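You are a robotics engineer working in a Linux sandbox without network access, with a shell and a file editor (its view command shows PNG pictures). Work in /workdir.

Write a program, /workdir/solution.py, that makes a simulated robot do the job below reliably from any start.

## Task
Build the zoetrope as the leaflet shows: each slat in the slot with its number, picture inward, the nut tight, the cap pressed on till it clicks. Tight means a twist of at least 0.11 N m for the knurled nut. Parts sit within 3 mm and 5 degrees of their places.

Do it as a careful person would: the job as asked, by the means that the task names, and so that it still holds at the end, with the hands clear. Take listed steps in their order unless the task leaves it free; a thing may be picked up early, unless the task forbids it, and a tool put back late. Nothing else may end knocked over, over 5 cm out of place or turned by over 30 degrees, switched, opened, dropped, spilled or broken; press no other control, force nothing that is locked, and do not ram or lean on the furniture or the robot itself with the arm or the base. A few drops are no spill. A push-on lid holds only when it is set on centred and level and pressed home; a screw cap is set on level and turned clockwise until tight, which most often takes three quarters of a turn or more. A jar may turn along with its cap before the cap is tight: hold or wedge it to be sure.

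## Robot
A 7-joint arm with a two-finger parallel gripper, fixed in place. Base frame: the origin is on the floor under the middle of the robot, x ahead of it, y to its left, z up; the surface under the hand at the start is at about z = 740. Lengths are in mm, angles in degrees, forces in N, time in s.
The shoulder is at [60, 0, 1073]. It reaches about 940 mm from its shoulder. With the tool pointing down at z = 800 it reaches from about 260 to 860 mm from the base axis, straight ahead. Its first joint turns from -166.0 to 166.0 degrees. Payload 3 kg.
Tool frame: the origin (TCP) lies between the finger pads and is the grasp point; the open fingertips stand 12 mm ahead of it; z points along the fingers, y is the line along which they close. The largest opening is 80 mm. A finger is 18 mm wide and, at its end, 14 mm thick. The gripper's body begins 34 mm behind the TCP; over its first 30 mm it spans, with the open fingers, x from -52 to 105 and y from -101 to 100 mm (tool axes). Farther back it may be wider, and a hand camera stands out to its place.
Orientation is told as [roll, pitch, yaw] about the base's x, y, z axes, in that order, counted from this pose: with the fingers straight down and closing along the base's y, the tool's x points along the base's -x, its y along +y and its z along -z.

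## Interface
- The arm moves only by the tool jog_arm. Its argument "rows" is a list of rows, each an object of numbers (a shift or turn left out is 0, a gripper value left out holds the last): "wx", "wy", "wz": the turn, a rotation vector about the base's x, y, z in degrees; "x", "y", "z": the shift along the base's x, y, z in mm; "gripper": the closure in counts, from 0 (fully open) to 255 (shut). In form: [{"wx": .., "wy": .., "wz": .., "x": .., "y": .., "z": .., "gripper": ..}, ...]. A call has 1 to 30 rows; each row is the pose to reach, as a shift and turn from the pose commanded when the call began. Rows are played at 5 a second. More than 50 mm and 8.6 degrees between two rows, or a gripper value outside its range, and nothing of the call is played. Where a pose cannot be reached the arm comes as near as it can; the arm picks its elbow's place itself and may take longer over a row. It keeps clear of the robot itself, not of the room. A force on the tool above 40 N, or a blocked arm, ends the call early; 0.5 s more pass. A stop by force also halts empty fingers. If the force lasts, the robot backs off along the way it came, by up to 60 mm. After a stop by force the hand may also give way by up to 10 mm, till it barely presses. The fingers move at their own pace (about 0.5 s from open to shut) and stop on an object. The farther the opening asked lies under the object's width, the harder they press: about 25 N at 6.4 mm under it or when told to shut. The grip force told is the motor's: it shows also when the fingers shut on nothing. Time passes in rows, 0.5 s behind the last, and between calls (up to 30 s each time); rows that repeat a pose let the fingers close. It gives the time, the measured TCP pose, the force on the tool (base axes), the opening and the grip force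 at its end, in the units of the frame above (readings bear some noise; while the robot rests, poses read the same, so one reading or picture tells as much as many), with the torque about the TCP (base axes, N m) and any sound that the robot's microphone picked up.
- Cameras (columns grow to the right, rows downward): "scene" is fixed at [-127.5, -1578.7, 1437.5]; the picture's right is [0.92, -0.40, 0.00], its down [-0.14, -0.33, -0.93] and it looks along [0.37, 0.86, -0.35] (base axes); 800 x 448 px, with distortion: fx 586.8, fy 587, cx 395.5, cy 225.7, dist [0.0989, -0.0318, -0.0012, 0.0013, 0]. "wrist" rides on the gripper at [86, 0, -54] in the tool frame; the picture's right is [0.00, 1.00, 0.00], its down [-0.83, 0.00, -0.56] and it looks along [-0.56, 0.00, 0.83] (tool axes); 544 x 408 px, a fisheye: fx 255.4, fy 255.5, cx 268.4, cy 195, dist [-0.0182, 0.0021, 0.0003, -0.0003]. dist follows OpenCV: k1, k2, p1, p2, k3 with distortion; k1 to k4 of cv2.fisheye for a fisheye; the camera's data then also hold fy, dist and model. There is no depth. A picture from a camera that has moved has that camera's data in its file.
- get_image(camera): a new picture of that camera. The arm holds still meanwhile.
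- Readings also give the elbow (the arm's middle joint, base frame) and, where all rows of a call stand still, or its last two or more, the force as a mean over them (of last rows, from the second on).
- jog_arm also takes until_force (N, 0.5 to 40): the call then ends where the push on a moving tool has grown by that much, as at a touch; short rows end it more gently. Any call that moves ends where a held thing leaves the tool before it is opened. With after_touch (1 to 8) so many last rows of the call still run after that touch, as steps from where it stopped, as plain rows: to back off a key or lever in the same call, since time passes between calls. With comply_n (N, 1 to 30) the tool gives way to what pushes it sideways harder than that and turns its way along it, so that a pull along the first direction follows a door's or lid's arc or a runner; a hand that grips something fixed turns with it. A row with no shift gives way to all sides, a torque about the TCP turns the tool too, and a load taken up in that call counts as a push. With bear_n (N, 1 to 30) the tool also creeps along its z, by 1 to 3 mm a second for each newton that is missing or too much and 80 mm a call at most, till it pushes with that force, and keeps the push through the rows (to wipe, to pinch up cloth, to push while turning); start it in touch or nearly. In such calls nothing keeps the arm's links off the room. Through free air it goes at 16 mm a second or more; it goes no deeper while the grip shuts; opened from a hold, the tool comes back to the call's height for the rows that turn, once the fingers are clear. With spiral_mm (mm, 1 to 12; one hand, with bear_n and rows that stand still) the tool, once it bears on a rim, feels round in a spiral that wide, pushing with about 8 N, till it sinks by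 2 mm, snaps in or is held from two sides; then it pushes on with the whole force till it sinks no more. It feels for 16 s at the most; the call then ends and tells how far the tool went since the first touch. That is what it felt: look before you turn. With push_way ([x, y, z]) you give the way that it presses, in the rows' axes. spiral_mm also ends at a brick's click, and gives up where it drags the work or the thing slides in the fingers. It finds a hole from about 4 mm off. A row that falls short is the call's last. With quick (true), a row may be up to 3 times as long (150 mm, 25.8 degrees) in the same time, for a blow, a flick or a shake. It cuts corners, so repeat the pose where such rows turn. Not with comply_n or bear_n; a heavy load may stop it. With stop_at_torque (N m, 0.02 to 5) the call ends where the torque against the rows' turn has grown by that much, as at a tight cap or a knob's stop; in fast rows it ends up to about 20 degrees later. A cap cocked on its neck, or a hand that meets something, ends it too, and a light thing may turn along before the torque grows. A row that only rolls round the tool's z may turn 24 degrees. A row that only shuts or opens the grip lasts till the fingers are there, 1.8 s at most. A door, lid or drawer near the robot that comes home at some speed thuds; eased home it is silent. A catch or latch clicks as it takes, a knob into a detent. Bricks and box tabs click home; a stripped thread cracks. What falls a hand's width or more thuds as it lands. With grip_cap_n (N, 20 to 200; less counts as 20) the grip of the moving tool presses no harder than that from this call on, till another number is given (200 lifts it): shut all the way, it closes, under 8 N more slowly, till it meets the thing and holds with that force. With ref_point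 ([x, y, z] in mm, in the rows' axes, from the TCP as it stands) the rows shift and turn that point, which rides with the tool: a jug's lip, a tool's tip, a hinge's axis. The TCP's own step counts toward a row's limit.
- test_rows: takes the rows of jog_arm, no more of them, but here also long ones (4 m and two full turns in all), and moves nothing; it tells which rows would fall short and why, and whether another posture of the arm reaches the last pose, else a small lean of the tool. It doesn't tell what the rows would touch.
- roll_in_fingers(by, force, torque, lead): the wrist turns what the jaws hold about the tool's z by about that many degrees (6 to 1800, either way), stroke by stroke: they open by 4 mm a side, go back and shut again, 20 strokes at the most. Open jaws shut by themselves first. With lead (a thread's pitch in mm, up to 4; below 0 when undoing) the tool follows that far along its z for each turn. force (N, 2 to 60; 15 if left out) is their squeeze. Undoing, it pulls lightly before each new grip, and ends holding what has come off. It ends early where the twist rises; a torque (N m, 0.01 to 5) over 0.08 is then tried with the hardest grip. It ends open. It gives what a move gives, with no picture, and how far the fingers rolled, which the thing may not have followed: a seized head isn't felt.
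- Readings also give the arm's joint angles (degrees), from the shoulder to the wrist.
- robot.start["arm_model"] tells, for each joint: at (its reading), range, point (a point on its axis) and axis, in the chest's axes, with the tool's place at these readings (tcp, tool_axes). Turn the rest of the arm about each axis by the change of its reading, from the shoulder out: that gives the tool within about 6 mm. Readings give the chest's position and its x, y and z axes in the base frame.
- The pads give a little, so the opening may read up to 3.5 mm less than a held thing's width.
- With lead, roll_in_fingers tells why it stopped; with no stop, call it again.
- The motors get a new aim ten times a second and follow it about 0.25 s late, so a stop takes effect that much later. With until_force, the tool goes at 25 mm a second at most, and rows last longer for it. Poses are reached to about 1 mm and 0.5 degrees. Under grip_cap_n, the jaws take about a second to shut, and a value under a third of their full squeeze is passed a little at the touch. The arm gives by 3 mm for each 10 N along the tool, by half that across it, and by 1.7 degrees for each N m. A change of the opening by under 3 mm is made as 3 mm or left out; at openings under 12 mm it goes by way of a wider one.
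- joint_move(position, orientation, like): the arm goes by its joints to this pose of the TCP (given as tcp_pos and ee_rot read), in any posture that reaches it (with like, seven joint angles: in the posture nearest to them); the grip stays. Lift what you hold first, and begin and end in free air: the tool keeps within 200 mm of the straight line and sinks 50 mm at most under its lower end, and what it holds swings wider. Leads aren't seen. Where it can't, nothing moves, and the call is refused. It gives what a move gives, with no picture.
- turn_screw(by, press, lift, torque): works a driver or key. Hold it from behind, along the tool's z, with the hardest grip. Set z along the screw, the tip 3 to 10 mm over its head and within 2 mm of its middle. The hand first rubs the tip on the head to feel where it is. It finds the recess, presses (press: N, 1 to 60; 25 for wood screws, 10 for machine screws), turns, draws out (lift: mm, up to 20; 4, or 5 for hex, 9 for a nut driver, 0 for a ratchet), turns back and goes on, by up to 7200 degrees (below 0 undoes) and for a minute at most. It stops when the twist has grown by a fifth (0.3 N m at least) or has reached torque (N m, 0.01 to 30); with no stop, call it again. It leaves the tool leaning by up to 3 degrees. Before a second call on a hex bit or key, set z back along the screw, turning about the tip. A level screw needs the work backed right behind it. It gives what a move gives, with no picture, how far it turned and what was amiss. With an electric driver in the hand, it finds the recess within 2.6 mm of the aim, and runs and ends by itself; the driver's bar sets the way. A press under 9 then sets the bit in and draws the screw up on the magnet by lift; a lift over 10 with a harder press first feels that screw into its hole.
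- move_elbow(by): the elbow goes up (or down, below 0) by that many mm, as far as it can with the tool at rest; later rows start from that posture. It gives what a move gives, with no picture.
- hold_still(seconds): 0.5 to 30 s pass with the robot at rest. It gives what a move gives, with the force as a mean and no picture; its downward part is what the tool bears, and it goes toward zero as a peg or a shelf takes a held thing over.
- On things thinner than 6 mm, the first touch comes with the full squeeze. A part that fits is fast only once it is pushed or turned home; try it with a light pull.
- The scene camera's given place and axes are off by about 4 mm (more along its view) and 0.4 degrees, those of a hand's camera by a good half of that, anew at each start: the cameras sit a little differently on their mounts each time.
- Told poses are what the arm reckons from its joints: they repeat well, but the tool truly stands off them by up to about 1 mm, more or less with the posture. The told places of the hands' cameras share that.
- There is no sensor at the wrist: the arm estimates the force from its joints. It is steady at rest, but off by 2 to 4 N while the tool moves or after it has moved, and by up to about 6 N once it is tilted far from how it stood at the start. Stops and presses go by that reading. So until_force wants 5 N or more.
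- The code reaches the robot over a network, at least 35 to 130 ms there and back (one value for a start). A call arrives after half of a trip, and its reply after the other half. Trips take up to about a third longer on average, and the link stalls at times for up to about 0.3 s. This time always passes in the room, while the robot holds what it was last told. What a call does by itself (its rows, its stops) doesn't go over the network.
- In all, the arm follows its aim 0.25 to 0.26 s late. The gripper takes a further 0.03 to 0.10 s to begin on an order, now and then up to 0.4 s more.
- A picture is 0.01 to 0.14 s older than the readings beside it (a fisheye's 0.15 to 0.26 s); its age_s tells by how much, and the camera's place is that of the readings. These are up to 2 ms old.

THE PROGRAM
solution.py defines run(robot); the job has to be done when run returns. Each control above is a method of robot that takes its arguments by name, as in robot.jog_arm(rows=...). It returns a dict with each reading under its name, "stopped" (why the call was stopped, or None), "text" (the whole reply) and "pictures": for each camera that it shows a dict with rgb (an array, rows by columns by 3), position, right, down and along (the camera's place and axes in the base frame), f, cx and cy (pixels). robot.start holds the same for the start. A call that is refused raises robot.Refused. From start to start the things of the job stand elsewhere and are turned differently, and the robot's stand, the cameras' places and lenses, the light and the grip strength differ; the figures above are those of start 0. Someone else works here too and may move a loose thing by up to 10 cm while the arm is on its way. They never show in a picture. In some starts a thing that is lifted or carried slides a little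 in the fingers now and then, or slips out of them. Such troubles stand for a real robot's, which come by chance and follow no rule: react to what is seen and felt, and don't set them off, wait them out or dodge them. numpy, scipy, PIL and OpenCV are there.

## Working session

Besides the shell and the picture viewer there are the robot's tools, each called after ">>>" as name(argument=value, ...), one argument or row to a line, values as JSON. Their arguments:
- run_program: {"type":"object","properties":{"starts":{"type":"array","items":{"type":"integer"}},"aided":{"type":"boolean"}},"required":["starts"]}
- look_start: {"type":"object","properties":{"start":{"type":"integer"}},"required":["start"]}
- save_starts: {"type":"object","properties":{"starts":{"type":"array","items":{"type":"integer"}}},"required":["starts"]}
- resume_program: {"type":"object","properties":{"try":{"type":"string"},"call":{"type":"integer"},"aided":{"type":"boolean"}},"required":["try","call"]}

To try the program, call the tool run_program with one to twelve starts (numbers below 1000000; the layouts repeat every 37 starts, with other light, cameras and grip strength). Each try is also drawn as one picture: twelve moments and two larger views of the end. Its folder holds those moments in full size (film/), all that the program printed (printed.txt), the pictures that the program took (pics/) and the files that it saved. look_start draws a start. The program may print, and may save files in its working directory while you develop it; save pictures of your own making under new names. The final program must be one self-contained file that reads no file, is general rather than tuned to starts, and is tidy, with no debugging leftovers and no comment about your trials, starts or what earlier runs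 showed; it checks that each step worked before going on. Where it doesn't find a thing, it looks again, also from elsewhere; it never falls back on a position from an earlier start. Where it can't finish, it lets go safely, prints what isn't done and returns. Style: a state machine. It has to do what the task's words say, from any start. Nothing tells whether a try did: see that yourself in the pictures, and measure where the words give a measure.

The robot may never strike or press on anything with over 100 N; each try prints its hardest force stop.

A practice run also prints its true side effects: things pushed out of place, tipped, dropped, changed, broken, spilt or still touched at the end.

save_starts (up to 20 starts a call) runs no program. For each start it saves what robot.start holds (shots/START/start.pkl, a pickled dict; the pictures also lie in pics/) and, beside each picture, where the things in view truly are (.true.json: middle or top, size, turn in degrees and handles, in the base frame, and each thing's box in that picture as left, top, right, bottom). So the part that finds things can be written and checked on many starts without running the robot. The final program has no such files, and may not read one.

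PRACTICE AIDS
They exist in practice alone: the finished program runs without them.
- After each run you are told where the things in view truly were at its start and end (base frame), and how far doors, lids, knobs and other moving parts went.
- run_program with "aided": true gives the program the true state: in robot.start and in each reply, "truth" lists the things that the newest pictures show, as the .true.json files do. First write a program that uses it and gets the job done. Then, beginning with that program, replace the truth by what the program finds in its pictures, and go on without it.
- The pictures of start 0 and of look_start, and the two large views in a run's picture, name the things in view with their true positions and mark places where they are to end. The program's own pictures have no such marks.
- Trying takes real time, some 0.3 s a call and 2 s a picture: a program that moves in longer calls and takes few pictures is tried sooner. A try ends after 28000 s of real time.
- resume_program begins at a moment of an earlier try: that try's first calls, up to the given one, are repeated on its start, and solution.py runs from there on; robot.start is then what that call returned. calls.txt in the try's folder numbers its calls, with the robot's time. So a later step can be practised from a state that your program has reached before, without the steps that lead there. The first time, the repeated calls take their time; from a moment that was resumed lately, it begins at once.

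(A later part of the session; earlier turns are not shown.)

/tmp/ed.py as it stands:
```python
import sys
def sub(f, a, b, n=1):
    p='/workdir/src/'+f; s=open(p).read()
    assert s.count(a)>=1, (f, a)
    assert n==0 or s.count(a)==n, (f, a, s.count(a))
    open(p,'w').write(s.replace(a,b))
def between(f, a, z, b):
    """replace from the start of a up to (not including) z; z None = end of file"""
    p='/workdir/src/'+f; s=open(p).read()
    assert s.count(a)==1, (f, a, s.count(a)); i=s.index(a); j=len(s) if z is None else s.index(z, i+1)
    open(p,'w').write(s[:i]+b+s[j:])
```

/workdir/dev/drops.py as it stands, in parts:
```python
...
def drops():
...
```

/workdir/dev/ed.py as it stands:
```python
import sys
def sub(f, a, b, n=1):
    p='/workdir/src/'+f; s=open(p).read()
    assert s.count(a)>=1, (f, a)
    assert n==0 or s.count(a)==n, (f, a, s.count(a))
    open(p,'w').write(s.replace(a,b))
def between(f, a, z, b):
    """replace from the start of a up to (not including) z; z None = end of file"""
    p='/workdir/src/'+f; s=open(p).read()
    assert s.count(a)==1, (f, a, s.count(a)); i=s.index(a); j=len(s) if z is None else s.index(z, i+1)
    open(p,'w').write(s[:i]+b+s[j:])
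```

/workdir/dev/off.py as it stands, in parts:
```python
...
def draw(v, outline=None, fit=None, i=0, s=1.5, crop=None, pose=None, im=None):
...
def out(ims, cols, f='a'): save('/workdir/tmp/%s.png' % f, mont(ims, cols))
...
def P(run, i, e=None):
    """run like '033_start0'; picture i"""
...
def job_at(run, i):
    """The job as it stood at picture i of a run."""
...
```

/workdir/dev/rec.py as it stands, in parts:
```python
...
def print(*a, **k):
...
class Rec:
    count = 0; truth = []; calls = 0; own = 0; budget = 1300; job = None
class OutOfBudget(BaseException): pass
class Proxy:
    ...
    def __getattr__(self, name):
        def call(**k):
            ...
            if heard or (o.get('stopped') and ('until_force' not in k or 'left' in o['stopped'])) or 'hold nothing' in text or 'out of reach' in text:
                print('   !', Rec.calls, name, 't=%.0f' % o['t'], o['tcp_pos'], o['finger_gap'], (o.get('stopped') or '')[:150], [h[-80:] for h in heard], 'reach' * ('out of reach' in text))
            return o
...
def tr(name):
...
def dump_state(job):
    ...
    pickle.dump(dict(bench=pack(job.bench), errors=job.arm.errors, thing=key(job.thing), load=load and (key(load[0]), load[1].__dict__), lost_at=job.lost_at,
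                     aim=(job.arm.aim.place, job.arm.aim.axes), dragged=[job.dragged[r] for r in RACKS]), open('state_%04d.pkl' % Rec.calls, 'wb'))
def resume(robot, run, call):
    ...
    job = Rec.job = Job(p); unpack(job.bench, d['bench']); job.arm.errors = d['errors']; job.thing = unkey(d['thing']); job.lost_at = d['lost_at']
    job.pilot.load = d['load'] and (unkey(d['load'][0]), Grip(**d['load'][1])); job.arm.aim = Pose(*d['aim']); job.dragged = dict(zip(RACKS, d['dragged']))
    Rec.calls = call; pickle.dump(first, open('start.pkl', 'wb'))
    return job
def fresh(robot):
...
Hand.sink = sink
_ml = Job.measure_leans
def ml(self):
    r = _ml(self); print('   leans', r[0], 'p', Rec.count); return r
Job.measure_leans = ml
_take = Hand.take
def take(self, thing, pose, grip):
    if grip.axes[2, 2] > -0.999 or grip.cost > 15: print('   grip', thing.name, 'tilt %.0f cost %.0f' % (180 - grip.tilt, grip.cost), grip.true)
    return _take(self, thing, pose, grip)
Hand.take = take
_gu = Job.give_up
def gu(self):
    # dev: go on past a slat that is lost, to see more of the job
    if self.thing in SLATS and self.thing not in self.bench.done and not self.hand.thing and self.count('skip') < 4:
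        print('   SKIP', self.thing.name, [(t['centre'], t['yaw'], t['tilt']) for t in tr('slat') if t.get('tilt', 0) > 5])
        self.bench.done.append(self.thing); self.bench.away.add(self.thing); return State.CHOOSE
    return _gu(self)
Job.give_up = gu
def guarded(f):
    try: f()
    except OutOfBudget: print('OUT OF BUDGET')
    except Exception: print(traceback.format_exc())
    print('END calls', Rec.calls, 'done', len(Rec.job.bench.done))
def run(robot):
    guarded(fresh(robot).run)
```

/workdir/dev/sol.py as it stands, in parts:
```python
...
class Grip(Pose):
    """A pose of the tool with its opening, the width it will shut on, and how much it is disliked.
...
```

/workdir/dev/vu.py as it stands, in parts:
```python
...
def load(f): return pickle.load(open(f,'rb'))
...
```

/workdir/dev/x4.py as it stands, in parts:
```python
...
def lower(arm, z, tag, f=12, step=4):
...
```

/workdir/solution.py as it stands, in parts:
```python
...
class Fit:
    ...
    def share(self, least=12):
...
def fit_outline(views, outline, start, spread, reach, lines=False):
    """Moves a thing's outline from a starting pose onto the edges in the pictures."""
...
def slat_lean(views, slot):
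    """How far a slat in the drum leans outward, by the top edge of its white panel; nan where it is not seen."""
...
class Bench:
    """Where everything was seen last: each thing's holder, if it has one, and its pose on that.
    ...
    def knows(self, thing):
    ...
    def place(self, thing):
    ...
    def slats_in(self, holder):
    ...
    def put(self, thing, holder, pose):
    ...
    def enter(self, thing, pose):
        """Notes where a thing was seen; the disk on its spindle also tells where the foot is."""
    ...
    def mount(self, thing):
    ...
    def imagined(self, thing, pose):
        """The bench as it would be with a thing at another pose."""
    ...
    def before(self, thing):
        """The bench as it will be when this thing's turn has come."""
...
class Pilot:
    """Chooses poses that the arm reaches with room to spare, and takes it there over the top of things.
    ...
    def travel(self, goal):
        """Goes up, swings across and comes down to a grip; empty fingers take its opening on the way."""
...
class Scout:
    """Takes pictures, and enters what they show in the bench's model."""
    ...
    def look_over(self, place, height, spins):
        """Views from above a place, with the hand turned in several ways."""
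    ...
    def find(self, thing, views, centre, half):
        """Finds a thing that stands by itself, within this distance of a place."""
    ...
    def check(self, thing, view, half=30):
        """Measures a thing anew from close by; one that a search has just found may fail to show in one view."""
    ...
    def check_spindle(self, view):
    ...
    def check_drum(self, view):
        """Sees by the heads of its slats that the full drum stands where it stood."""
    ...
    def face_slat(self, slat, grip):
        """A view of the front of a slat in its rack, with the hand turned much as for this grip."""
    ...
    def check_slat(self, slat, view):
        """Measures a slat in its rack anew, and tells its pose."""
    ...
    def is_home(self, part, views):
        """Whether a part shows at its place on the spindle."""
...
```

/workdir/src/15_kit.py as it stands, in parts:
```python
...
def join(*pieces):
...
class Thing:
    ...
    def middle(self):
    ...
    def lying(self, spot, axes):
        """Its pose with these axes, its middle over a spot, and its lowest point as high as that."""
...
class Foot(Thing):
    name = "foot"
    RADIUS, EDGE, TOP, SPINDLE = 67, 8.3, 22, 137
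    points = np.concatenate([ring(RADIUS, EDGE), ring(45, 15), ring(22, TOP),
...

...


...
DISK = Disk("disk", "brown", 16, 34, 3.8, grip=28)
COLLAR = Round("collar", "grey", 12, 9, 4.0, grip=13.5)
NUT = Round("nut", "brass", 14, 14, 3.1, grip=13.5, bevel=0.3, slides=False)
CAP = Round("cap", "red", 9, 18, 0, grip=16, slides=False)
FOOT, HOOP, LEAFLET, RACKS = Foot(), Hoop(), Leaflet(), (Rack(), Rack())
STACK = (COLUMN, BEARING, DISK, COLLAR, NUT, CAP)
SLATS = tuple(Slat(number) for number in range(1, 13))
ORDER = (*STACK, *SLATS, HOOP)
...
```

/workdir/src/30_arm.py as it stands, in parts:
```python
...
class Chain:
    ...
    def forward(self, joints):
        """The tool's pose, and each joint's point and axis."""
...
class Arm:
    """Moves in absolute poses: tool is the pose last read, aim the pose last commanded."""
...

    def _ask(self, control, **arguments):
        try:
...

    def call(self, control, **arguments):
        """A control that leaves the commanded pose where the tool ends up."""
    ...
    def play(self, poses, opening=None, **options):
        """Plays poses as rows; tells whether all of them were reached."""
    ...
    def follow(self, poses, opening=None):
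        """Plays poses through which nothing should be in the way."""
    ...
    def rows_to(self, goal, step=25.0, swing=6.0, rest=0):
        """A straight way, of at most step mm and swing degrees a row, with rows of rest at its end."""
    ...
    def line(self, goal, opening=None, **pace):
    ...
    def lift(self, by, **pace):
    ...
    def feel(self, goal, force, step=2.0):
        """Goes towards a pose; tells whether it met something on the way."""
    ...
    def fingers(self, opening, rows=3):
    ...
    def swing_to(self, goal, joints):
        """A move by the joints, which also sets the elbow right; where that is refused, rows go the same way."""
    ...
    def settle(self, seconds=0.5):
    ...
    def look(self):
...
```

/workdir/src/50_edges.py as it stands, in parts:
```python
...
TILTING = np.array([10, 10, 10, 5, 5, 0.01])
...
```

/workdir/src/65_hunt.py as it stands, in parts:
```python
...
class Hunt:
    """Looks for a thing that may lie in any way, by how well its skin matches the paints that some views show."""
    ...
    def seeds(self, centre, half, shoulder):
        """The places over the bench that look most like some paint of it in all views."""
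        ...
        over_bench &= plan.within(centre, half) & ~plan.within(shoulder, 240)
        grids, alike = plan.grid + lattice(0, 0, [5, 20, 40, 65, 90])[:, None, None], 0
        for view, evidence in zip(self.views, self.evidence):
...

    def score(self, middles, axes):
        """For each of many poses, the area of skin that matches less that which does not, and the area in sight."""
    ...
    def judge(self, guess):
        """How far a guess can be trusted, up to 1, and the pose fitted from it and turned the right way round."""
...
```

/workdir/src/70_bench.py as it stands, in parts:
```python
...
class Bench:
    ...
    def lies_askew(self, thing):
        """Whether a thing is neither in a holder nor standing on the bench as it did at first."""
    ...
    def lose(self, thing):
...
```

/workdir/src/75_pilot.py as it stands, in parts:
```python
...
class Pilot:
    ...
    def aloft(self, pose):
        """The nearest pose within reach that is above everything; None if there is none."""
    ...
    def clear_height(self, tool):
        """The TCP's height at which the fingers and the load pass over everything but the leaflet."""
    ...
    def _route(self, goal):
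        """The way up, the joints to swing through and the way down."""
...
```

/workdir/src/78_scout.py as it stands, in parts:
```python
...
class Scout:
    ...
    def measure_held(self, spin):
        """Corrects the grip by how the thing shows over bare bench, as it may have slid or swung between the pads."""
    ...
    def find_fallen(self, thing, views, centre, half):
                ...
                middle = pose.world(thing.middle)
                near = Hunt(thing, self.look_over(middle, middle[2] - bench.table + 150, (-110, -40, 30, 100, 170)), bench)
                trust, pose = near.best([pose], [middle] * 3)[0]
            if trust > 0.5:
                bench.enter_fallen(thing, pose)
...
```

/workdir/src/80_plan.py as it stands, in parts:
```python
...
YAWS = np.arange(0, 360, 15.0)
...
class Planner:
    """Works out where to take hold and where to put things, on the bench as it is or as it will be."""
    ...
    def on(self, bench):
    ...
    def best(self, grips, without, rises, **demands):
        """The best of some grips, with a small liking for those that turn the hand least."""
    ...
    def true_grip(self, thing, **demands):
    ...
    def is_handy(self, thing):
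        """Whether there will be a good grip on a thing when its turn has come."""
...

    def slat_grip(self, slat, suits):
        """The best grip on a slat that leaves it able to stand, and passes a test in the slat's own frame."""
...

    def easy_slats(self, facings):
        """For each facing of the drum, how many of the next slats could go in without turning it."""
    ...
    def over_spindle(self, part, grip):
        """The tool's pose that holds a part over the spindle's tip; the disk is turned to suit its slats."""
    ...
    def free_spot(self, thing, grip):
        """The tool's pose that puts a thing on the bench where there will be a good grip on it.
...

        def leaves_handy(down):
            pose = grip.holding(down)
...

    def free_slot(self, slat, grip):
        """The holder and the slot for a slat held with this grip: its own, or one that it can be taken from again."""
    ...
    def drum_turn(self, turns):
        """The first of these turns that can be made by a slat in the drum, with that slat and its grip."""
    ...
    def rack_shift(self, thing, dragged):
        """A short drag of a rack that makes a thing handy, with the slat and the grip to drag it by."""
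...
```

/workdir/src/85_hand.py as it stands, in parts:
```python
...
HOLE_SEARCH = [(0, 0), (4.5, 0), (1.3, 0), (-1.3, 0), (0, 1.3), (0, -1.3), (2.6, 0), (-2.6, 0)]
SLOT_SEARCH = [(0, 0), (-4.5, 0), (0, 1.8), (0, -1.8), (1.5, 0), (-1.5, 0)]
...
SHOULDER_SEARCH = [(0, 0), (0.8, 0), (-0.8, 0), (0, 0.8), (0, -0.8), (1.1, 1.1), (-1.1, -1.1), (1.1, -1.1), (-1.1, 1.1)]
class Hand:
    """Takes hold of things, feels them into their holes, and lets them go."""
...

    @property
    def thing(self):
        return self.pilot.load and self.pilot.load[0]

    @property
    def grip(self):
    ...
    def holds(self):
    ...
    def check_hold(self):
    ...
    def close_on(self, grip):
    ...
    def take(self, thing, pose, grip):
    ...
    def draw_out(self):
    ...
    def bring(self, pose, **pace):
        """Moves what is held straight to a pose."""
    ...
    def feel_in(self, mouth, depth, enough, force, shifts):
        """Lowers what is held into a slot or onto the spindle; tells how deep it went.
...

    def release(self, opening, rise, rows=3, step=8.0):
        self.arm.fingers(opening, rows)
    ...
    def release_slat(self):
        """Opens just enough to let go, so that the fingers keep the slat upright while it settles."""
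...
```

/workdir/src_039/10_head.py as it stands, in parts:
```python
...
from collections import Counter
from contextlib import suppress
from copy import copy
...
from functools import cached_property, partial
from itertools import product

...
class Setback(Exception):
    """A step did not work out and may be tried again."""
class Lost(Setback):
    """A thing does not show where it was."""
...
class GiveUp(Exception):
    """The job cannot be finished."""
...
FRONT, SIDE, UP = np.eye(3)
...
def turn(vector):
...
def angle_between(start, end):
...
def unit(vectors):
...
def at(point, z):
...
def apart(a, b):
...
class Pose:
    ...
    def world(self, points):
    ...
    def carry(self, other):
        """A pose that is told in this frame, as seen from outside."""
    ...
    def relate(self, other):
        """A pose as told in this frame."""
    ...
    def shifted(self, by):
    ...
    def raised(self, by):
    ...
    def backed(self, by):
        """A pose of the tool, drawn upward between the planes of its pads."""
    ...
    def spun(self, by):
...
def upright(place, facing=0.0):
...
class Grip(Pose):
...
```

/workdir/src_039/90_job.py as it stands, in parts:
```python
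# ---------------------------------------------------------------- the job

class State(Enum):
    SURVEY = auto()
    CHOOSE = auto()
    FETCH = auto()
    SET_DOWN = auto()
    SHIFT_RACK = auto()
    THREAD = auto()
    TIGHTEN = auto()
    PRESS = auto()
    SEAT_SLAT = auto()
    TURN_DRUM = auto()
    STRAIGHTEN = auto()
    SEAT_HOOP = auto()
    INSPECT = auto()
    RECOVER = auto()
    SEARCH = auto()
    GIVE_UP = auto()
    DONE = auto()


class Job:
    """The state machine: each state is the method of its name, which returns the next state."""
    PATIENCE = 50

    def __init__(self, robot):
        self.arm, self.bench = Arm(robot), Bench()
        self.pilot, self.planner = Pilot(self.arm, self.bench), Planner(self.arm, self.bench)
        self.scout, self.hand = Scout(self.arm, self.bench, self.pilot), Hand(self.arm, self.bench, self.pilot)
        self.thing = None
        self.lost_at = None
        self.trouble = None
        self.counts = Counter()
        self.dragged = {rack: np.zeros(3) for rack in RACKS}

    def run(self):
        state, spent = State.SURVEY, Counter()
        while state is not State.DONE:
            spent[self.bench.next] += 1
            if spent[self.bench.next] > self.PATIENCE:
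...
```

```bash
cd /workdir/dev && python3 - <<'E'
from ed import *
sub('10_head.py', "from itertools import product", "from itertools import islice, product")
between('80_plan.py', "    def slat_grip(", "    def easy_slats(", '''    def suited_grip(self, slat, grips, suits):
        """The best of some grips on a slat that passes a test, to which it is told in the slat's frame."""
        pose = self.bench.pose(slat)
        return self.grip(slat, grips, accept=lambda grip: suits(slat, pose.relate(grip)))

    def direct_grip(self, slat):
        return self.suited_grip(slat, (grip for grip in slat.grips if grip.true), self.fits_home)

    def passing_grip(self, slat):
        """A grip with which a slat can be stood in some slot, or else be laid down in another way."""
        return self.suited_grip(slat, filter(from_above, slat.grips), self.free_slot) or self.grip(slat)

''')
between('80_plan.py', "        def leaves_handy(", "    def free_slot(", '''        def is_roomy(spot):
            return self.on(bench.before(thing).imagined(thing, upright(spot))).grip(thing, thing.straight, least=14)

        def leaves_handy(down):
            later = self.on(bench.imagined(thing, grip.holding(down)))
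            return thing not in SLATS or later.grip(thing, filter(from_above, thing.grips), least=7)

        spots = [bench.free_spots[i] for i in np.argsort(costs) if space[i] > 15][::3]
        for spot in islice(filter(is_roomy, spots), 12):
            downs = (replace(thing.lying(spot, turn(yaw * UP) @ axes).carry(grip), cost=cost)
                     for (axes, cost), yaw in product(ways, YAWS))
            down = self.best(downs, (), (0, 45), least=2, accept=leaves_handy)
            if down:
                return down
        return None

''')
open('/workdir/src/90_job.py','w').write('''# ---------------------------------------------------------------- the job

class State(Enum):
    SURVEY = auto()
    CHOOSE = auto()
    FETCH = auto()
    SET_DOWN = auto()
    SHIFT_RACK = auto()
    THREAD = auto()
    TIGHTEN = auto()
    PRESS = auto()
    SEAT_SLAT = auto()
    TURN_DRUM = auto()
    STRAIGHTEN = auto()
    SEAT_HOOP = auto()
    INSPECT = auto()
    RECOVER = auto()
    SEARCH = auto()
    GIVE_UP = auto()
    DONE = auto()


class Job:
    """The state machine: each state is the method of its name, which returns the next state."""
    PATIENCE = 70

    def __init__(self, robot):
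        self.arm, self.bench = Arm(robot), Bench()
        self.pilot, self.planner = Pilot(self.arm, self.bench), Planner(self.arm, self.bench)
        self.scout, self.hand = Scout(self.arm, self.bench, self.pilot), Hand(self.arm, self.bench, self.pilot)
        self.thing = None
        self.lost_at = None
        self.trouble = None
        self.slats_upright = False
        self.counts = Counter()
        self.dragged = {rack: np.zeros(3) for rack in RACKS}

    def run(self, state=State.SURVEY):
        while state is not State.DONE:
            if self.count("steps", self.bench.next) > self.PATIENCE:
                state = State.GIVE_UP
            state = self.step(state)

    def step(self, state):
        try:
            return getattr(self, state.name.lower())()
        except Lost as trouble:
            self.trouble, self.thing, self.lost_at = trouble, trouble.thing, None
            return State.SEARCH
        except Setback as trouble:
            self.trouble = trouble
            return State.RECOVER
        except GiveUp as trouble:
            self.trouble = trouble
            return State.GIVE_UP

    def count(self, *key):
        """How often this has come up, this time included."""
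        self.counts[key] += 1
        return self.counts[key]

    def survey(self):
        self.scout.survey(17 * (self.count("survey") % 3 - 1))
        return State.CHOOSE

    def choose(self):
        """Goes on with the next thing, or first sees to one that the drum would be in the way of."""
        bench, self.thing = self.bench, self.hand.thing or self.bench.next
        if not len(bench.free_spots):
            return State.SURVEY
        if self.hand.thing:
            return self.placing()
        if self.thing is None:
            return State.INSPECT
        if self.thing is HOOP and not self.slats_upright and bench.knows(HOOP) and not bench.lies_askew(HOOP):
            return State.STRAIGHTEN
        for later in {DISK: (COLLAR, NUT, CAP), SLATS[0]: SLATS[1:]}.get(self.thing, ()):
            if bench.knows(later) and not self.planner.is_handy(later) and self.count("ahead", later) < 3:
                self.thing = later
                return State.SHIFT_RACK if later in SLATS else State.FETCH
        return State.FETCH

    def placing(self):
        """The state that puts down what is held."""
        if self.thing in SLATS:
            return State.SEAT_SLAT
        if self.thing is not self.bench.next or not self.hand.grip.true:
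            return State.SET_DOWN
        if self.thing is HOOP:
            return State.SEAT_HOOP if self.slats_upright else State.SET_DOWN
        return State.THREAD

    # Taking things up and putting them aside

    def fetch(self):
        bench, planner, thing = self.bench, self.planner, self.thing
        if not bench.knows(thing) or (bench.lies_askew(thing) and thing is not self.scout.just_found):
            raise Lost(thing)
        grip = planner.direct_grip(thing) if thing in SLATS else planner.grip(thing)
        if grip is None and thing in SLATS:
            if bench.holder(thing) and bench.slats_in(DISK) and planner.true_grip(thing) and self.count("turn", thing) < 3:
                return State.TURN_DRUM
            grip = planner.passing_grip(thing)
        if grip is None:
            return State.SHIFT_RACK
        pose, grip = self.look_before_taking(thing, grip)
        if pose is None:
            return State.FETCH
        self.hand.take(thing, pose, grip)
        self.scout.just_found = None
        if bench.holder(thing) is FOOT:
            return State.TIGHTEN if thing is NUT else State.PRESS
        self.hand.draw_out()
        return self.placing()

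    def look_before_taking(self, thing, grip):
        """Measures a thing from close by and hovers over the grip; tells its pose and that grip, unless it has moved."""
        arm, bench, scout = self.arm, self.bench, self.scout
        planned, holder = bench.pose(thing), bench.holder(thing)
        if holder in RACKS:
            pose = scout.check_slat(thing, scout.face_slat(thing, grip))
        else:
            self.pilot.travel(grip.backed(min(thing.rise, 80)))
            if holder:
                scout.check_spindle(arm.look())
            elif not bench.lies_askew(thing):
                scout.check(thing, arm.look())
            pose = bench.pose(thing)
        if apart(bench.place(thing), planned.place) > 5 or angle_between(pose.axes, planned.axes) > 4:
            return None, None
        grip = pose.carry(planned.relate(grip))
        if holder in RACKS:
            self.pilot.travel(grip.backed(30))
        return pose, grip

    def set_down(self):
        """Puts what is held on the bench, where it can be taken with a better grip."""
        arm, bench, hand, thing = self.arm, self.bench, self.hand, self.thing
        down = self.planner.free_spot(thing, hand.grip)
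        if down is None:
            raise GiveUp(f"there is no free place for the {thing.name}")
        self.pilot.travel(down.backed(30))
        hand.check_hold()
        arm.feel(down.backed(0.5), 8, step=4)
        pose = hand.pose
        hand.release(hand.grip.width + 5, 24, rows=6)
        hand.release(down.opening, 21, rows=1)
        standing = upright(at(pose.place, bench.table), pose.facing * (thing is DISK))
        bench.enter(thing, pose if thing in SLATS else standing)
        return State.CHOOSE

    def shift_rack(self):
        """Drags a rack a little by one of its slats, to make room for the hand."""
        arm, bench = self.arm, self.bench
        shift = self.planner.rack_shift(self.thing, self.dragged)
        if shift is None:
            if self.thing is bench.next:
                raise GiveUp(f"there is no way to take hold of the {self.thing.name}")
            self.counts["ahead", self.thing] = 3
            return State.CHOOSE
        by, slat, grip = shift
        rack = bench.holder(slat)
        pose, grip = self.look_before_taking(slat, grip)
        if pose:
            self.hand.close_on(grip)
            arm.feel(grip.shifted(by), 18, step=2.5)
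            moved = at(arm.tool.place - grip.place, 0)
            self.dragged[rack] += moved
            bench.enter(rack, bench.pose(rack).shifted(0.93 * moved))
            self.hand.release(9, 30, rows=5)
        return State.CHOOSE

    # The parts on the spindle

    def thread(self):
        arm, bench, hand, part = self.arm, self.bench, self.hand, self.thing
        hover = self.planner.over_spindle(part, hand.grip)
        if hover is None:
            return State.SET_DOWN
        self.pilot.travel(hover)
        view = arm.look()
        hand.check_hold()
        if part is not DISK:
            self.scout.check_spindle(view)
        tip = upright(bench.pose(FOOT).world(Foot.SPINDLE * UP), hand.pose.facing)
        if apart(tip.place, hand.pose.place) > 6:
            return State.THREAD
        arm.heard = ""
        if part is CAP:
            hand.feel_in(tip, 12, 5, 8, HOLE_SEARCH)
            return State.PRESS
        if part is NUT:
            hand.feel_in(tip, 24, 9, 8, HOLE_SEARCH)
            return State.TIGHTEN
        hand.feel_in(tip, 14, 9, 10, HOLE_SEARCH)
        shoulder = upright(at(hand.pose.place, bench.table + Foot.SHOULDER), tip.facing)
        depth = min(shoulder.place[2] - bench.home(part).place[2] - 1.5, hand.grip.place[2] + 7)
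        hand.feel_in(shoulder, depth, depth / 2, 10, SHOULDER_SEARCH)
        return self.leave_on_spindle()

    def leave_on_spindle(self):
        """Lets go of the part, and sees that it sits at its place."""
        arm, bench, part, facing = self.arm, self.bench, self.thing, self.hand.pose.facing
        self.hand.release(2 * part.radius + 14, bench.table + Foot.SPINDLE + 45 - arm.aim.place[2], step=15)
        bench.mount(part)
        if part is DISK:
            bench.enter(DISK, upright(bench.place(DISK), facing))
        view = arm.look()
        with suppress(Lost):
            self.scout.check_spindle(view)
        if not self.scout.is_home(part, [view]) and (part.slides or self.count("unseen", part) < 2):
            bench.lose(part)
            raise Lost(part)
        return State.CHOOSE

    def tighten(self):
        """Runs the nut down, and then feels that it takes well over the twist that counts as tight."""
        arm = self.arm
        with self.hand.never_lifting():
            for _ in range(5):
                reply = arm.call("roll_in_fingers", by=720, force=15, torque=0.16, lead=1.0)
                if "rose to the torque" in reply["text"]:
                    break
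            arm.line(replace(arm.aim, place=at(self.bench.place(FOOT), arm.aim.place[2])))
            arm.fingers(0)
            if not any(twist > 0.22 for twist in self.hand.twists(-2.5, 5)):
                raise Setback("the nut is not tight")
        return self.leave_on_spindle()

    def press(self):
        """Presses the cap on, a little harder with each step, till it clicks."""
        arm = self.arm
        with self.hand.never_lifting():
            for _ in range(14):
                if not arm.heard_click:
                    arm.play(arm.rows_to(arm.aim.raised(-1.2), rest=2))
            arm.lift(arm.tool.place[2] - arm.aim.place[2])
            if not arm.heard_click:
                raise Setback("the cap does not click")
        return self.leave_on_spindle()

    # The slats

    def seat_slat(self):
        """Stands the slat that is held in its slot or, with a grip that does not fit there, in another for now."""
        arm, bench, hand, slat = self.arm, self.bench, self.hand, self.thing
        stand = self.planner.free_slot(slat, hand.grip)
        if stand is None:
            return State.SET_DOWN
        holder, slot = stand
        depth = holder.RIM - holder.FLOOR
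        for high in (True, False):
            over = bench.pose(holder).carry(slot).raised(depth + 10).carry(hand.grip)
            self.pilot.travel(high and self.pilot.aloft(over) or over)
            view = arm.look()
            hand.check_hold()
            if holder is DISK:
                self.scout.check_spindle(view)
        mouth = bench.pose(holder).carry(slot).raised(depth)
        if hand.feel_in(mouth, depth - 3, 4, 7, SLOT_SEARCH) == depth - 3:
            arm.lift(-2.5, step=1, rest=3)
        hand.release_slat()
        bench.put(slat, holder, slot)
        self.slats_upright = False
        return State.CHOOSE

    def turn_drum(self):
        """Turns the drum so that the next slots come within reach."""
        turns = np.array([by for by in range(-165, 166, 15) if by])
        gains = self.planner.easy_slats(self.bench.pose(DISK).facing + turns) - abs(turns) / 200
        self.turn_by([turns[i] for i in np.argsort(-gains) if gains[i] > 0])
        return State.CHOOSE

    def turn_by(self, turns):
        """Makes the first of these turns that it can, by a slat that stands in the drum."""
        arm, bench = self.arm, self.bench
        way = self.planner.drum_turn(turns)
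        if way is None:
            raise Setback("the drum cannot be turned as it has to be")
        by, slat, grip = way
        pose, grip = self.look_before_taking(slat, grip)
        if pose:
            drum = bench.pose(DISK)
            self.hand.close_on(grip)
            angles = np.r_[np.linspace(0, by, int(abs(by) / 3) + 2), by, by]
            arm.follow([drum.spun(angle).carry(drum.relate(grip)) for angle in angles])
            bench.enter(DISK, drum.spun(by))
            self.hand.release(8.5, 50, rows=8, step=6)
            self.scout.check_spindle(arm.look())

    def measure_leans(self):
        """How far each slat leans outward, and the views that tell it; a slat that does not show is looked for."""
        bench = self.bench
        views = self.scout.look_over(bench.place(DISK), 260, (-90, 90), aside=0)
        if not self.scout.find(DISK, views, bench.place(DISK), 20):
            raise Lost(DISK)
        leans = {slat: slat_lean(views, bench.home(slat)) for slat in SLATS}
        for slat in SLATS:
            if np.isnan(leans[slat]) and self.count("unseen", slat) < 3:
                bench.lose(slat)
                raise Lost(slat)
        return leans, views

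    def straighten(self):
        """Pinches the tops of slats that lean, since the hoop only goes over upright ones."""
        leans, _ = self.measure_leans()
        fussy = self.count("straighten") < 5
        crooked = [slat for slat, lean in leans.items() if lean > 2 or (fussy and lean < -2)]
        for slat in crooked:
            grip = self.planner.best(map(self.bench.pose(slat).carry, slat.pinches), (slat,), (0, 30))
            if grip is None:
                self.turn_by((90, -90, 60, -60))
                break
            self.pilot.travel(grip.backed(25))
            self.arm.line(grip, step=10, rest=1)
            self.hand.release(grip.width, 12, rows=8, step=4)
        self.slats_upright = not crooked
        return State.CHOOSE

    # The hoop

    def seat_hoop(self):
        arm, bench, hand = self.arm, self.bench, self.hand
        away = at(hand.pose.place - bench.place(DISK), 0)
        if hand.pose.place[2] < bench.place(DISK)[2]:
            hand.bring(hand.pose.shifted(unit(away) * max(0, 215 - np.linalg.norm(away))), step=8)
        grips = (upright(bench.home(HOOP).place + 24 * UP, yaw).carry(hand.grip) for yaw in YAWS)
        hover = self.planner.best((replace(grip, cost=abs(apart(grip.place, arm.chain.shoulder) - 540) / 20)
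                                   for grip in grips), SLATS, (0, -24))
        if hover is None:
            return State.SET_DOWN
        self.pilot.travel(hover)
        for gap in (19, 15):
            view = arm.look()
            hand.check_hold()
            self.scout.check_drum(view)
            fit = fit_outline([view], HOOP.outline, hand.pose, TILTING, 7)
            if fit.share(40) < 0.3:
                raise Setback("the hoop does not show in the hand")
            self.pilot.load = HOOP, fit.pose.relate(replace(hand.grip, place=arm.aim.place, axes=arm.aim.axes))
            hand.bring(upright(bench.home(HOOP).place + gap * UP, fit.pose.facing), step=3, swing=1, rest=2)
        arm.lift(2 - gap, step=1.5, rest=2)
        hand.release(24, 40, rows=5)
        bench.mount(HOOP)
        return State.CHOOSE

    def inspect(self):
        """Sees that the hoop sits at its place, and pushes back the slats that lean inward under it."""
        bench, home = self.bench, self.bench.home(HOOP)
        leans, views = self.measure_leans()
        fit = fit_outline(views, HOOP.outline, home.raised(2), TILTING, 7)
        if fit.share() < 0.4 or np.abs(fit.pose.place - home.place).max() > 2.6 or fit.pose.tilt > 1.6:
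            self.slats_upright = False
            bench.lose(HOOP)
            raise Lost(HOOP)
        rounds = self.count("inspect")
        crooked = [slat for slat, lean in leans.items() if lean < (-1.8 if rounds < 3 else -2.7)]
        if not crooked:
            return State.DONE
        if rounds > 8:
            print("Built, but these still lean inward:", ", ".join(slat.name for slat in crooked))
            return State.DONE
        for slat in crooked:
            self.push_out(slat)
        return State.INSPECT

    def push_out(self, slat):
        arm, pose = self.arm, self.bench.pose(slat)
        push = self.planner.best(map(pose.carry, slat.pushes), (slat,), (0, 40), least=2)
        if push:
            clear = push.shifted(14 * pose.axes[:, 0])
            self.pilot.travel(clear.raised(30))
            arm.line(clear, step=10)
            arm.line(push, step=2, rest=8)
            arm.line(clear, step=2)

    # When something has gone wrong

    def recover(self):
        """Backs off after a setback; what is held is measured anew, and what has left the fingers is looked for."""
        arm, hand = self.arm, self.hand
        arm.settle(1.5)
        holds, self.lost_at, self.scout.just_found = hand.holds(), arm.tool.place, None
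        if not holds:
            arm.fingers(arm.gap + 14)
        if arm.aim.place[2] < self.pilot.clear_height(arm.aim):
            arm.play(arm.rows_to(arm.aim.backed(24), step=8))
        if holds:
            self.thing, tries = hand.thing, self.count("held", hand.thing) % 4
            if tries == 0:
                return State.SET_DOWN
            self.scout.measure_held(90 * tries - 90)
        elif hand.thing:
            self.thing, self.pilot.load = hand.thing, None
            return State.SEARCH
        return State.CHOOSE

    def search(self):
        self.scout.search(self.thing, self.lost_at)
        return State.CHOOSE

    def give_up(self):
        """Puts down what is held, draws the hand clear, and tells what is left."""
        arm, bench, hand = self.arm, self.bench, self.hand
        with suppress(Setback, GiveUp):
            if hand.holds():
                self.thing = hand.thing
                self.set_down()
        with suppress(Setback):
            if hand.holds():
                arm.feel(arm.aim.raised(bench.table - arm.aim.place[2]), 8, step=4)
            hand.release(arm.gap + 14, max(0, bench.table + 260 - arm.aim.place[2]))
        left = [thing.name for thing in ORDER if thing not in bench.done] or ["the last check"]
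        print(f"Stopped, as {self.trouble}. Not done:", ", ".join(left))
        return State.DONE


def run(robot):
    Job(robot).run()
''')
sub('15_kit.py', "RADIUS, EDGE, TOP, SPINDLE = 67, 8.3, 22, 137", "RADIUS, EDGE, TOP, SHOULDER, SPINDLE = 67, 8.3, 22, 112, 137")
sub('10_head.py', "from contextlib import suppress", "from contextlib import contextmanager, suppress")
sub('30_arm.py', '''    def _ask(self''', '''    @property
    def heard_click(self):
        return "snap" in self.heard or "click" in self.heard

    def _ask(self''')
sub('85_hand.py', '''    def release(self, opening''', '''    @contextmanager
    def never_lifting(self):
        """While what is held may be fast on the spindle, a setback means letting go of it."""
        load, self.pilot.load = self.pilot.load, None
        yield
        self.pilot.load = load

    def twists(self, step, steps):
        """Turns the shut fingers step by step, and tells each time how hard that is resisted."""
        arm = self.arm
        arm.settle()
        slack = arm.moment[2]
        for _ in range(steps):
            arm.line(arm.aim.spun(step), rest=2)
            arm.settle()
            yield arm.moment[2] - slack

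    def release(self, opening''')
E
cd .. && ./build.sh && python3 -c "import ast;ast.parse(open('solution.py').read())" && awk 'length>120{print FILENAME": "FNR": "length}' src/*.py
```

```text
src/78_scout.py: 278: 123
src/90_job.py: 101: 123
src/90_job.py: 117: 121
```

```bash
cd /workdir/dev && python3 - <<'E'
from ed import *
sub('90_job.py', "        self.trouble = None\n", '        self.trouble = "it takes too many steps"\n')
sub('90_job.py', """            if bench.holder(thing) and bench.slats_in(DISK) and planner.true_grip(thing) and self.count("turn", thing) < 3:
""", """            can_turn = bench.slats_in(DISK) and not bench.lies_askew(thing) and planner.true_grip(thing)
            if can_turn and self.count("turn", thing) < 3:
""")
sub('90_job.py', '"""Measures a thing from close by and hovers over the grip; tells its pose and that grip, unless it has moved."""', '"""Measures a thing from close by and hovers over the grip; tells its pose and the grip, unless it has moved."""')
sub('78_scout.py', """                near = Hunt(thing, self.look_over(middle, middle[2] - bench.table + 150, (-110, -40, 30, 100, 170)), bench)
                trust, pose = near.best([pose], [middle] * 3)[0]
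""", """                near = self.look_over(middle, middle[2] - bench.table + 150, (-110, -40, 30, 100, 170))
                trust, pose = Hunt(thing, near, bench).best([pose], [middle] * 3)[0]
""")
sub('65_hunt.py', "[5, 20, 40, 65, 90]", "[5, 20, 40, 65, 90, 120]")
s=open('rec.py').read()
i=s.index('_ml = Job.measure_leans'); j=s.index('def guarded')
s=s[:i]+'''_ml = Job.measure_leans
def ml(self):
    r = _ml(self); print('   leans', np.array(list(r[0].values())), 'p', Rec.count)
    if HOOP in self.bench.done:
        fit = fit_outline(r[1], HOOP.outline, self.bench.home(HOOP).raised(2), TILTING, 7)
        print('   hoop', fit.pose.place - self.bench.home(HOOP).place, 'tilt %.1f share %.2f' % (fit.pose.tilt, fit.share()))
    return r
Job.measure_leans = ml
_take = Hand.take
def take(self, thing, pose, grip):
    if grip.axes[2, 2] > -0.999 or grip.cost > 15: print('   grip', thing.name, 'tilt %.0f cost %.0f w %.0f' % (180 - grip.tilt, grip.cost, grip.width), grip.true)
    return _take(self, thing, pose, grip)
Hand.take = take
def versus(thing, pose):
    mid = pose.world(thing.middle); t = min(tr(thing.name.split()[0]), key=lambda t: np.linalg.norm(t['centre'] - mid), default=None)
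    return '%s tilt %.0f' % (mid.round(), pose.tilt) + (' true tilt %s err %s' % (t.get('tilt'), (mid - t['centre']).round()) if t else '')
_best = Hunt.best
def best(self, guesses, seeds):
    r = _best(self, guesses, seeds); print('   hunt p%d' % Rec.count, ' '.join('%.2f' % v[0] for v in r), versus(self.thing, r[0][1])); return r
Hunt.best = best
_ef = Bench.enter_fallen
def ef(self, thing, pose):
    _ef(self, thing, pose); print('   FOUND', thing.name, self.holder(thing) and self.holder(thing).name, versus(thing, self.pose(thing)))
Bench.enter_fallen = ef
_mh = Scout.measure_held
def mh(self, spin):
    thing, a = self.pilot.load; _mh(self, spin); b = self.pilot.load[1]; tool = self.arm.tool
    print('   held', (b.holding(tool).place - a.holding(tool).place) @ tool.axes, 'turn %.1f' % angle_between(a.axes, b.axes), versus(thing, b.holding(tool)))
Scout.measure_held = mh
_gu = Job.give_up
def gu(self):
    # dev: go on past a slat that is lost, to see more of the job
    if Rec.skip and self.thing in SLATS and self.thing not in self.bench.done and not self.hand.thing and self.count('skip') < 4:
        print('   SKIP', self.thing.name, [(t['centre'], t['yaw'], t['tilt']) for t in tr('slat') if t.get('tilt', 0) > 5])
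        self.bench.done.append(self.thing); self.bench.away.add(self.thing); return State.CHOOSE
    return _gu(self)
Job.give_up = gu
'''+s[j:]
s=s.replace("budget = 1300; job = None","budget = 1500; job = None; skip = False").replace("""[h[-80:] for h in heard], 'reach'""","""[h[-80:] for h in heard], o['wrist_force'][2], 'reach'""")
s=s.replace("dragged=[job.dragged[r] for r in RACKS])","dragged=[job.dragged[r] for r in RACKS], upright=job.slats_upright)").replace("job.dragged = dict(zip(RACKS, d['dragged']))","job.dragged = dict(zip(RACKS, d['dragged'])); job.slats_upright = d.get('upright', False)")
open('rec.py','w').write(s)
open('y6.py','w').write('''

def run(robot):
    """Dev: the whole job with deliberate drops."""
    Rec.skip, Rec.budget = True, 2200
    job = fresh(robot); arm = job.arm
    rng = np.random.default_rng(int(abs(robot.start['tcp_pos'][0] * 70 + robot.start['tcp_pos'][1] * 30)) + 1)
    doomed = {STACK[rng.integers(6)], *(SLATS[i] for i in rng.choice(12, 4, replace=False))}
    travel = Pilot.travel
    def dropping(self, goal):
        if self.load and self.load[0] in doomed:
            thing, grip = self.load; doomed.discard(thing)
            up, stops, down = self._route(goal)
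            if rng.random() < 0.5:
                arm.follow(up[1:max(2, int(len(up) * rng.uniform(0.3, 1)) + 1)])
            else:
                arm.follow(up[1:]); q = stops[0] + (stops[1] - stops[0]) * rng.uniform(0.1, 0.8)
                arm.swing_to(self.chain.forward(q)[0], q)
            arm.fingers(grip.width + 12); arm.fingers(0)
            raise Setback('DROPPED %s at %s' % (thing.name, arm.tool.place.round()))
        return travel(self, goal)
    Pilot.travel = dropping
    guarded(job.run)
''')
E
cat lg.sh; cd ..; ./build.sh dev/rec.py
```

```text
#!/bin/bash
# short view of a run's logs
for d in /workdir/runs/$1_start${2:-*}; do echo "== $(basename $d)"; grep -v '^FETCH\|^SEAT_SLAT\|^THREAD\|^TIGHTEN\|^PRESS\|^SURVEY\|^STRAIGHTEN\|slow SURVEY\|heard: snap\|rose to the torque\|sink 1[78]\.. of 24\|sink [678]\.. of 12\|^RECOVER\|^SEAT_HOOP\|^INSPECT\|   grip ' $d/log.txt | sed 's/; the commanded pose is now the measured one//' | uniq | cut -c1-${3:-170}; done
```

>>> run_program(
  starts=[1,10],
  aided=true,
)

```text
start 1: the program ran to its end; ended at 1172 s after 694 calls; force stops 0; side effects: none; picture: runs/041_start1/film.png
truly, at the start (base frame, mm): iron foot middle [521.0, 531.0, 809.0], turned -23.0 degrees; wooden column middle [111.0, 690.0, 758.0], turned -171.0 degrees; thrust bearing middle [144.0, 753.0, 745.0], turned 97.0 degrees; slotted drum disk middle [250.0, 571.0, 757.0], turned -46.0 degrees; nylon collar middle [572.0, 408.0, 744.0], turned -16.0 degrees; picture slat middle [690.0, 385.0, 794.0], turned -46.0 degrees; picture slat middle [272.0, 800.0, 794.0], turned -36.0 degrees; picture slat middle [763.0, 310.0, 794.0], turned -46.0 degrees; picture slat middle [356.0, 739.0, 794.0],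 turned -36.0 degrees; picture slat middle [439.0, 677.0, 794.0], turned -36.0 degrees; picture slat middle [835.0, 236.0, 794.0], turned -46.0 degrees; picture slat middle [230.0, 831.0, 794.0], turned -36.0 degrees; picture slat middle [727.0, 348.0, 794.0], turned -46.0 degrees; picture slat middle [397.0, 708.0, 794.0], turned -36.0 degrees; picture slat middle [799.0, 273.0, 794.0], turned -46.0 degrees; picture slat middle [314.0, 769.0, 794.0], turned -36.0 degrees
truly, at the end (base frame, mm): iron foot middle [521.0, 531.0, 809.0], turned -23.0 degrees; wooden column middle [521.0, 531.0, 780.0], turned -68.0 degrees; slotted drum disk middle [521.0, 531.0, 825.0], turned -43.0 degrees; nylon collar middle [521.0, 531.0, 846.0], turned -163.0 degrees; picture slat middle [580.0, 595.0, 862.0], turned -43.0 degrees; picture slat middle [605.0, 557.0, 862.0], turned -73.0 degrees; picture slat middle [606.0, 511.0, 862.0], turned -103.0 degrees; picture slat middle [547.0, 447.0, 862.0], turned -163.0 degrees; picture slat middle [502.0, 445.0, 862.0], turned 167.0 degrees; picture slat middle [461.0, 466.0, 862.0], turned 137.0 degrees; picture slat middle [437.0, 505.0, 862.0], turned 107.0 degrees; picture slat middle [435.0, 550.0, 862.0], turned 77.0 degrees; picture slat middle [456.0, 590.0, 862.0], turned 47.0 degrees; picture slat middle [494.0, 615.0, 862.0], turned 17.0 degrees; picture slat middle [539.0, 617.0, 862.0], turned -13.0 degrees; rim hoop middle [521.0, 531.0, 907.0], turned -127.0 degrees

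start 10: the program ran to its end; ended at 1089 s after 655 calls; force stops 0; side effects: none; picture: runs/041_start10/film.png
truly, at the start (base frame, mm): iron foot middle [295.0, 403.0, 809.0], turned -26.0 degrees; slotted drum disk middle [143.0, 553.0, 757.0], turned -46.0 degrees; nylon collar middle [523.0, 35.0, 744.0], turned -53.0 degrees; picture slat middle [580.0, 345.0, 794.0], turned -37.0 degrees; picture slat middle [191.0, 767.0, 794.0], turned -52.0 degrees; picture slat middle [663.0, 283.0, 794.0], turned -37.0 degrees; picture slat middle [255.0, 685.0, 794.0], turned -52.0 degrees; picture slat middle [319.0, 603.0, 794.0], turned -52.0 degrees; picture slat middle [746.0, 220.0, 794.0], turned -37.0 degrees; picture slat middle [159.0, 808.0, 794.0], turned -52.0 degrees; picture slat middle [621.0, 314.0, 794.0], turned -37.0 degrees; picture slat middle [287.0, 644.0, 794.0], turned -52.0 degrees; picture slat middle [704.0, 251.0, 794.0], turned -37.0 degrees; picture slat middle [223.0, 726.0, 794.0], turned -52.0 degrees; picture slat middle [538.0, 377.0, 794.0], turned -37.0 degrees; rim hoop middle [442.0, 234.0, 747.0], turned 124.0 degrees
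truly, at the end (base frame, mm): iron foot middle [295.0, 404.0, 809.0], turned -28.0 degrees; slotted drum disk middle [295.0, 404.0, 825.0], turned -46.0 degrees; picture slat middle [361.0, 467.0, 862.0], turned -46.0 degrees; picture slat middle [377.0, 425.0, 862.0], turned -76.0 degrees; picture slat middle [383.0, 379.0, 862.0], turned -106.0 degrees; picture slat middle [358.0, 338.0, 862.0], turned -136.0 degrees; picture slat middle [317.0, 315.0, 862.0], turned -166.0 degrees; picture slat middle [270.0, 316.0, 862.0], turned 164.0 degrees; picture slat middle [229.0, 340.0, 862.0], turned 134.0 degrees; picture slat middle [59.0, 504.0, 788.0], turned -38.0 degrees; picture slat middle [704.0, 252.0, 794.0], turned -37.0 degrees; picture slat middle [224.0, 727.0, 794.0], turned -52.0 degrees; picture slat middle [538.0, 377.0, 794.0], turned -37.0 degrees; rim hoop middle [442.0, 234.0, 747.0], turned 124.0 degrees; glass pane middle [961.0, -266.0, 800.0], turned -45.0 degrees
```

```bash
cd /workdir && ls runs | tail -4 && dev/lg.sh 041 '*' 200
```

```text
040_start30
040_start7
041_start1
041_start10
== 041_start1
   slow CHOOSE 10
SET_DOWN nut t=209 p=30 c=138
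   slow CHOOSE 9
   slow FETCH 9
SHIFT_RACK slat 7 t=542 p=42 c=252
   ! refused 445 joint_move it found no way there; nothing moved {'position': [460.0, 467.0, 1018.0], 'orientation': [0.0, 38.0, 136.0], 'like': [59.0, 20.0, 0.0, 102.0, -39.0, 73.0, -59.0]}
   leans [ 4.  -0.2  3.7  3.8  0.   0.   0.1  3.5 -0.8 -0.8 -0.8 -1.8] p 81
   leans [-0.1  0.   3.8 -0.5 -0.2 -0.2  0.  -0.5 -0.5 -0.8 -0.5 -0.5] p 83
   leans [-0.1  0.  -0.2 -0.5  0.  -0.2  0.  -0.5 -0.8 -0.8 -1.  -0.8] p 85
   leans [ 0.1  0.2  0.  -0.2  0.   0.  -0.2 -0.5 -0.5 -0.8 -0.5 -0.5] p 90
   hoop [ 0.7 -0.   0.3] tilt 0.2 share 0.93
END calls 694 done 19
== 041_start10
   ! 90 jog_arm t=124 [-36.5, 661.9, 884.0] 0.0 stopped in row 4: the held thing left the tool [] -0.4 
  TROUBLE a move ended early: stopped in row 4: the held thing left the tool
SEARCH column t=128 p=23 c=93
   sink 0.9 of 23.2 [295.5 403.8 852.1] [-0.6, -1.1, 0.8]
   sink 0.9 of 24.0 [295.4 403.7 877.1] [-1.4, -0.1, -1.3]
   sink -0.2 of 24.0 [299.9 403.7 877.1] [-0.2, 0.6, 0.9]
   sink -0.1 of 24.0 [296.7 403.7 877.1] [0.0, -1.2, 1.2]
   sink 19.0 of 24.0 [294.1 403.7 877.1] [0.7, 0.0, 1.1]
   HAND slat 9 p 70 off [ 0.1 -0.1 12.6] tilt 0 gap 3.8
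   HAND slat 9 p 71 off [-0.6 -0.1 12. ] tilt 0 gap 3.8
   sink -2.5 of 5.5 [210.6 428.6 822.8] [-0.8, -0.4, 1.0]
   sink -2.8 of 5.5 [206.3 429.9 822.8] [-0.8, -0.9, 1.3]
   sink -3.3 of 5.5 [211.1 430.3 822.8] [-0.8, -0.9, 0.3]
   sink -3.0 of 5.5 [210.1 426.9 822.8] [-0.7, -1.4, 1.0]
   sink -2.9 of 5.5 [212.1 428.2 822.8] [-0.5, 0.7, 1.0]
   sink -3.1 of 5.5 [209.2 429.  822.8] [-1.9, -1.5, 0.4]
  TROUBLE the slat 9 does not go in
   HAND slat 9 p 72 off [-0.1  0.1 13.8] tilt 0 gap 3.8
   held [ 3.5 -0.   3.8] turn 3.3 [  3. 513. 971.] tilt 3 true tilt 0 err [ 0. -1. 10.]
   ! 538 joint_move t=877 [64.8, 502.1, 1020.6] 0.0 the held thing left the tool ['heard: thud'] -0.8 
  TROUBLE a swing ended early: the held thing left the tool
SEARCH slat 9 t=881 p=73 c=540
   hunt p77 0.22 0.20 0.19 0.16 0.11 0.01 -0.58 [ 66. 245. 783.] tilt 115 true tilt 4 err [-163.  -95.  -79.]
   hunt p81 0.13 0.12 0.12 0.05 [111. 177. 764.] tilt 107 true tilt 4 err [-118. -163.  -98.]
   hunt p85 0.32 0.19 0.14 0.12 0.00 0.00 -0.33 [209. 426. 864.] tilt 178 true tilt 4 err [ 2. 44.  2.]
   hunt p89 0.37 0.33 0.29 -0.38 [244. 392. 816.] tilt 85 true tilt 4 err [ 37.  10. -46.]
   hunt p96 0.22 0.16 0.08 -0.02 -0.02 -0.03 -0.26 [ 74. 251. 771.] tilt 96 true tilt 4 err [-155.  -89.  -91.]
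   hunt p100 0.18 0.13 0.10 0.07 [113. 170. 761.] tilt 102 true tilt 4 err [-116. -170. -101.]
   hunt p107 0.09 0.03 0.02 -0.01 -0.02 -0.04 -0.45 [208. 426. 865.] tilt 178 true tilt 4 err [ 1. 44.  3.]
   slow SEARCH 58
  TROUBLE the slat 9 is not to be found
GIVE_UP slat 9 t=1063 p=107 c=653
Stopped, as the slat 9 is not to be found. Not done: slat 9, slat 10, slat 11, slat 12, hoop
END calls 655 done 14
```

```bash
cd /workdir/dev && cat > t17.py <<'E'
from off import *
run='041_start10'; job=job_at(run,73); vs=[P(run,i) for i in range(73,77)]; thing=SLATS[8]
h=Hunt(thing,vs,job.bench); print(np.array(h.seeds(np.array([65,502,1020.]),170,job.arm.chain.shoulder)))
for f in (-38,142):
    pose=upright([59,504,740],f); t,p=h.judge(pose); print(t,p.place,p.facing, h.score(pose.world(thing.middle)[None],pose.axes[None]))
ims=[draw(v,thing.outline,pose=pose,s=1) for v in vs[:3]]
ims+=[np.repeat(((e.max(2)+1)*127).astype(np.uint8)[...,None],3,2) for e in h.evidence[:3]]
for i in (70,72):
    v=P(run,i); ims.append(draw(v,thing.outline,pose=Grip(**v.d['load'][1]).holding(v.shot.tool),s=1))
out(ims,3)
E
python3 t17.py
```

```text
[[ 65.   506.   805.08]
 [ 73.   358.   805.08]
 [  5.   442.   780.08]
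 [-99.   530.   745.08]
 [ 37.   410.   745.08]]
-0.2217347150592239 [ 60.24 507.26 740.14] -39.25781850474744 (array([-2755.89]), array([6922.93]))
-0.2217350209034583 [ 60.24 507.26 740.14] -39.25788682552493 (array([-3213.16]), array([6918.87]))
```

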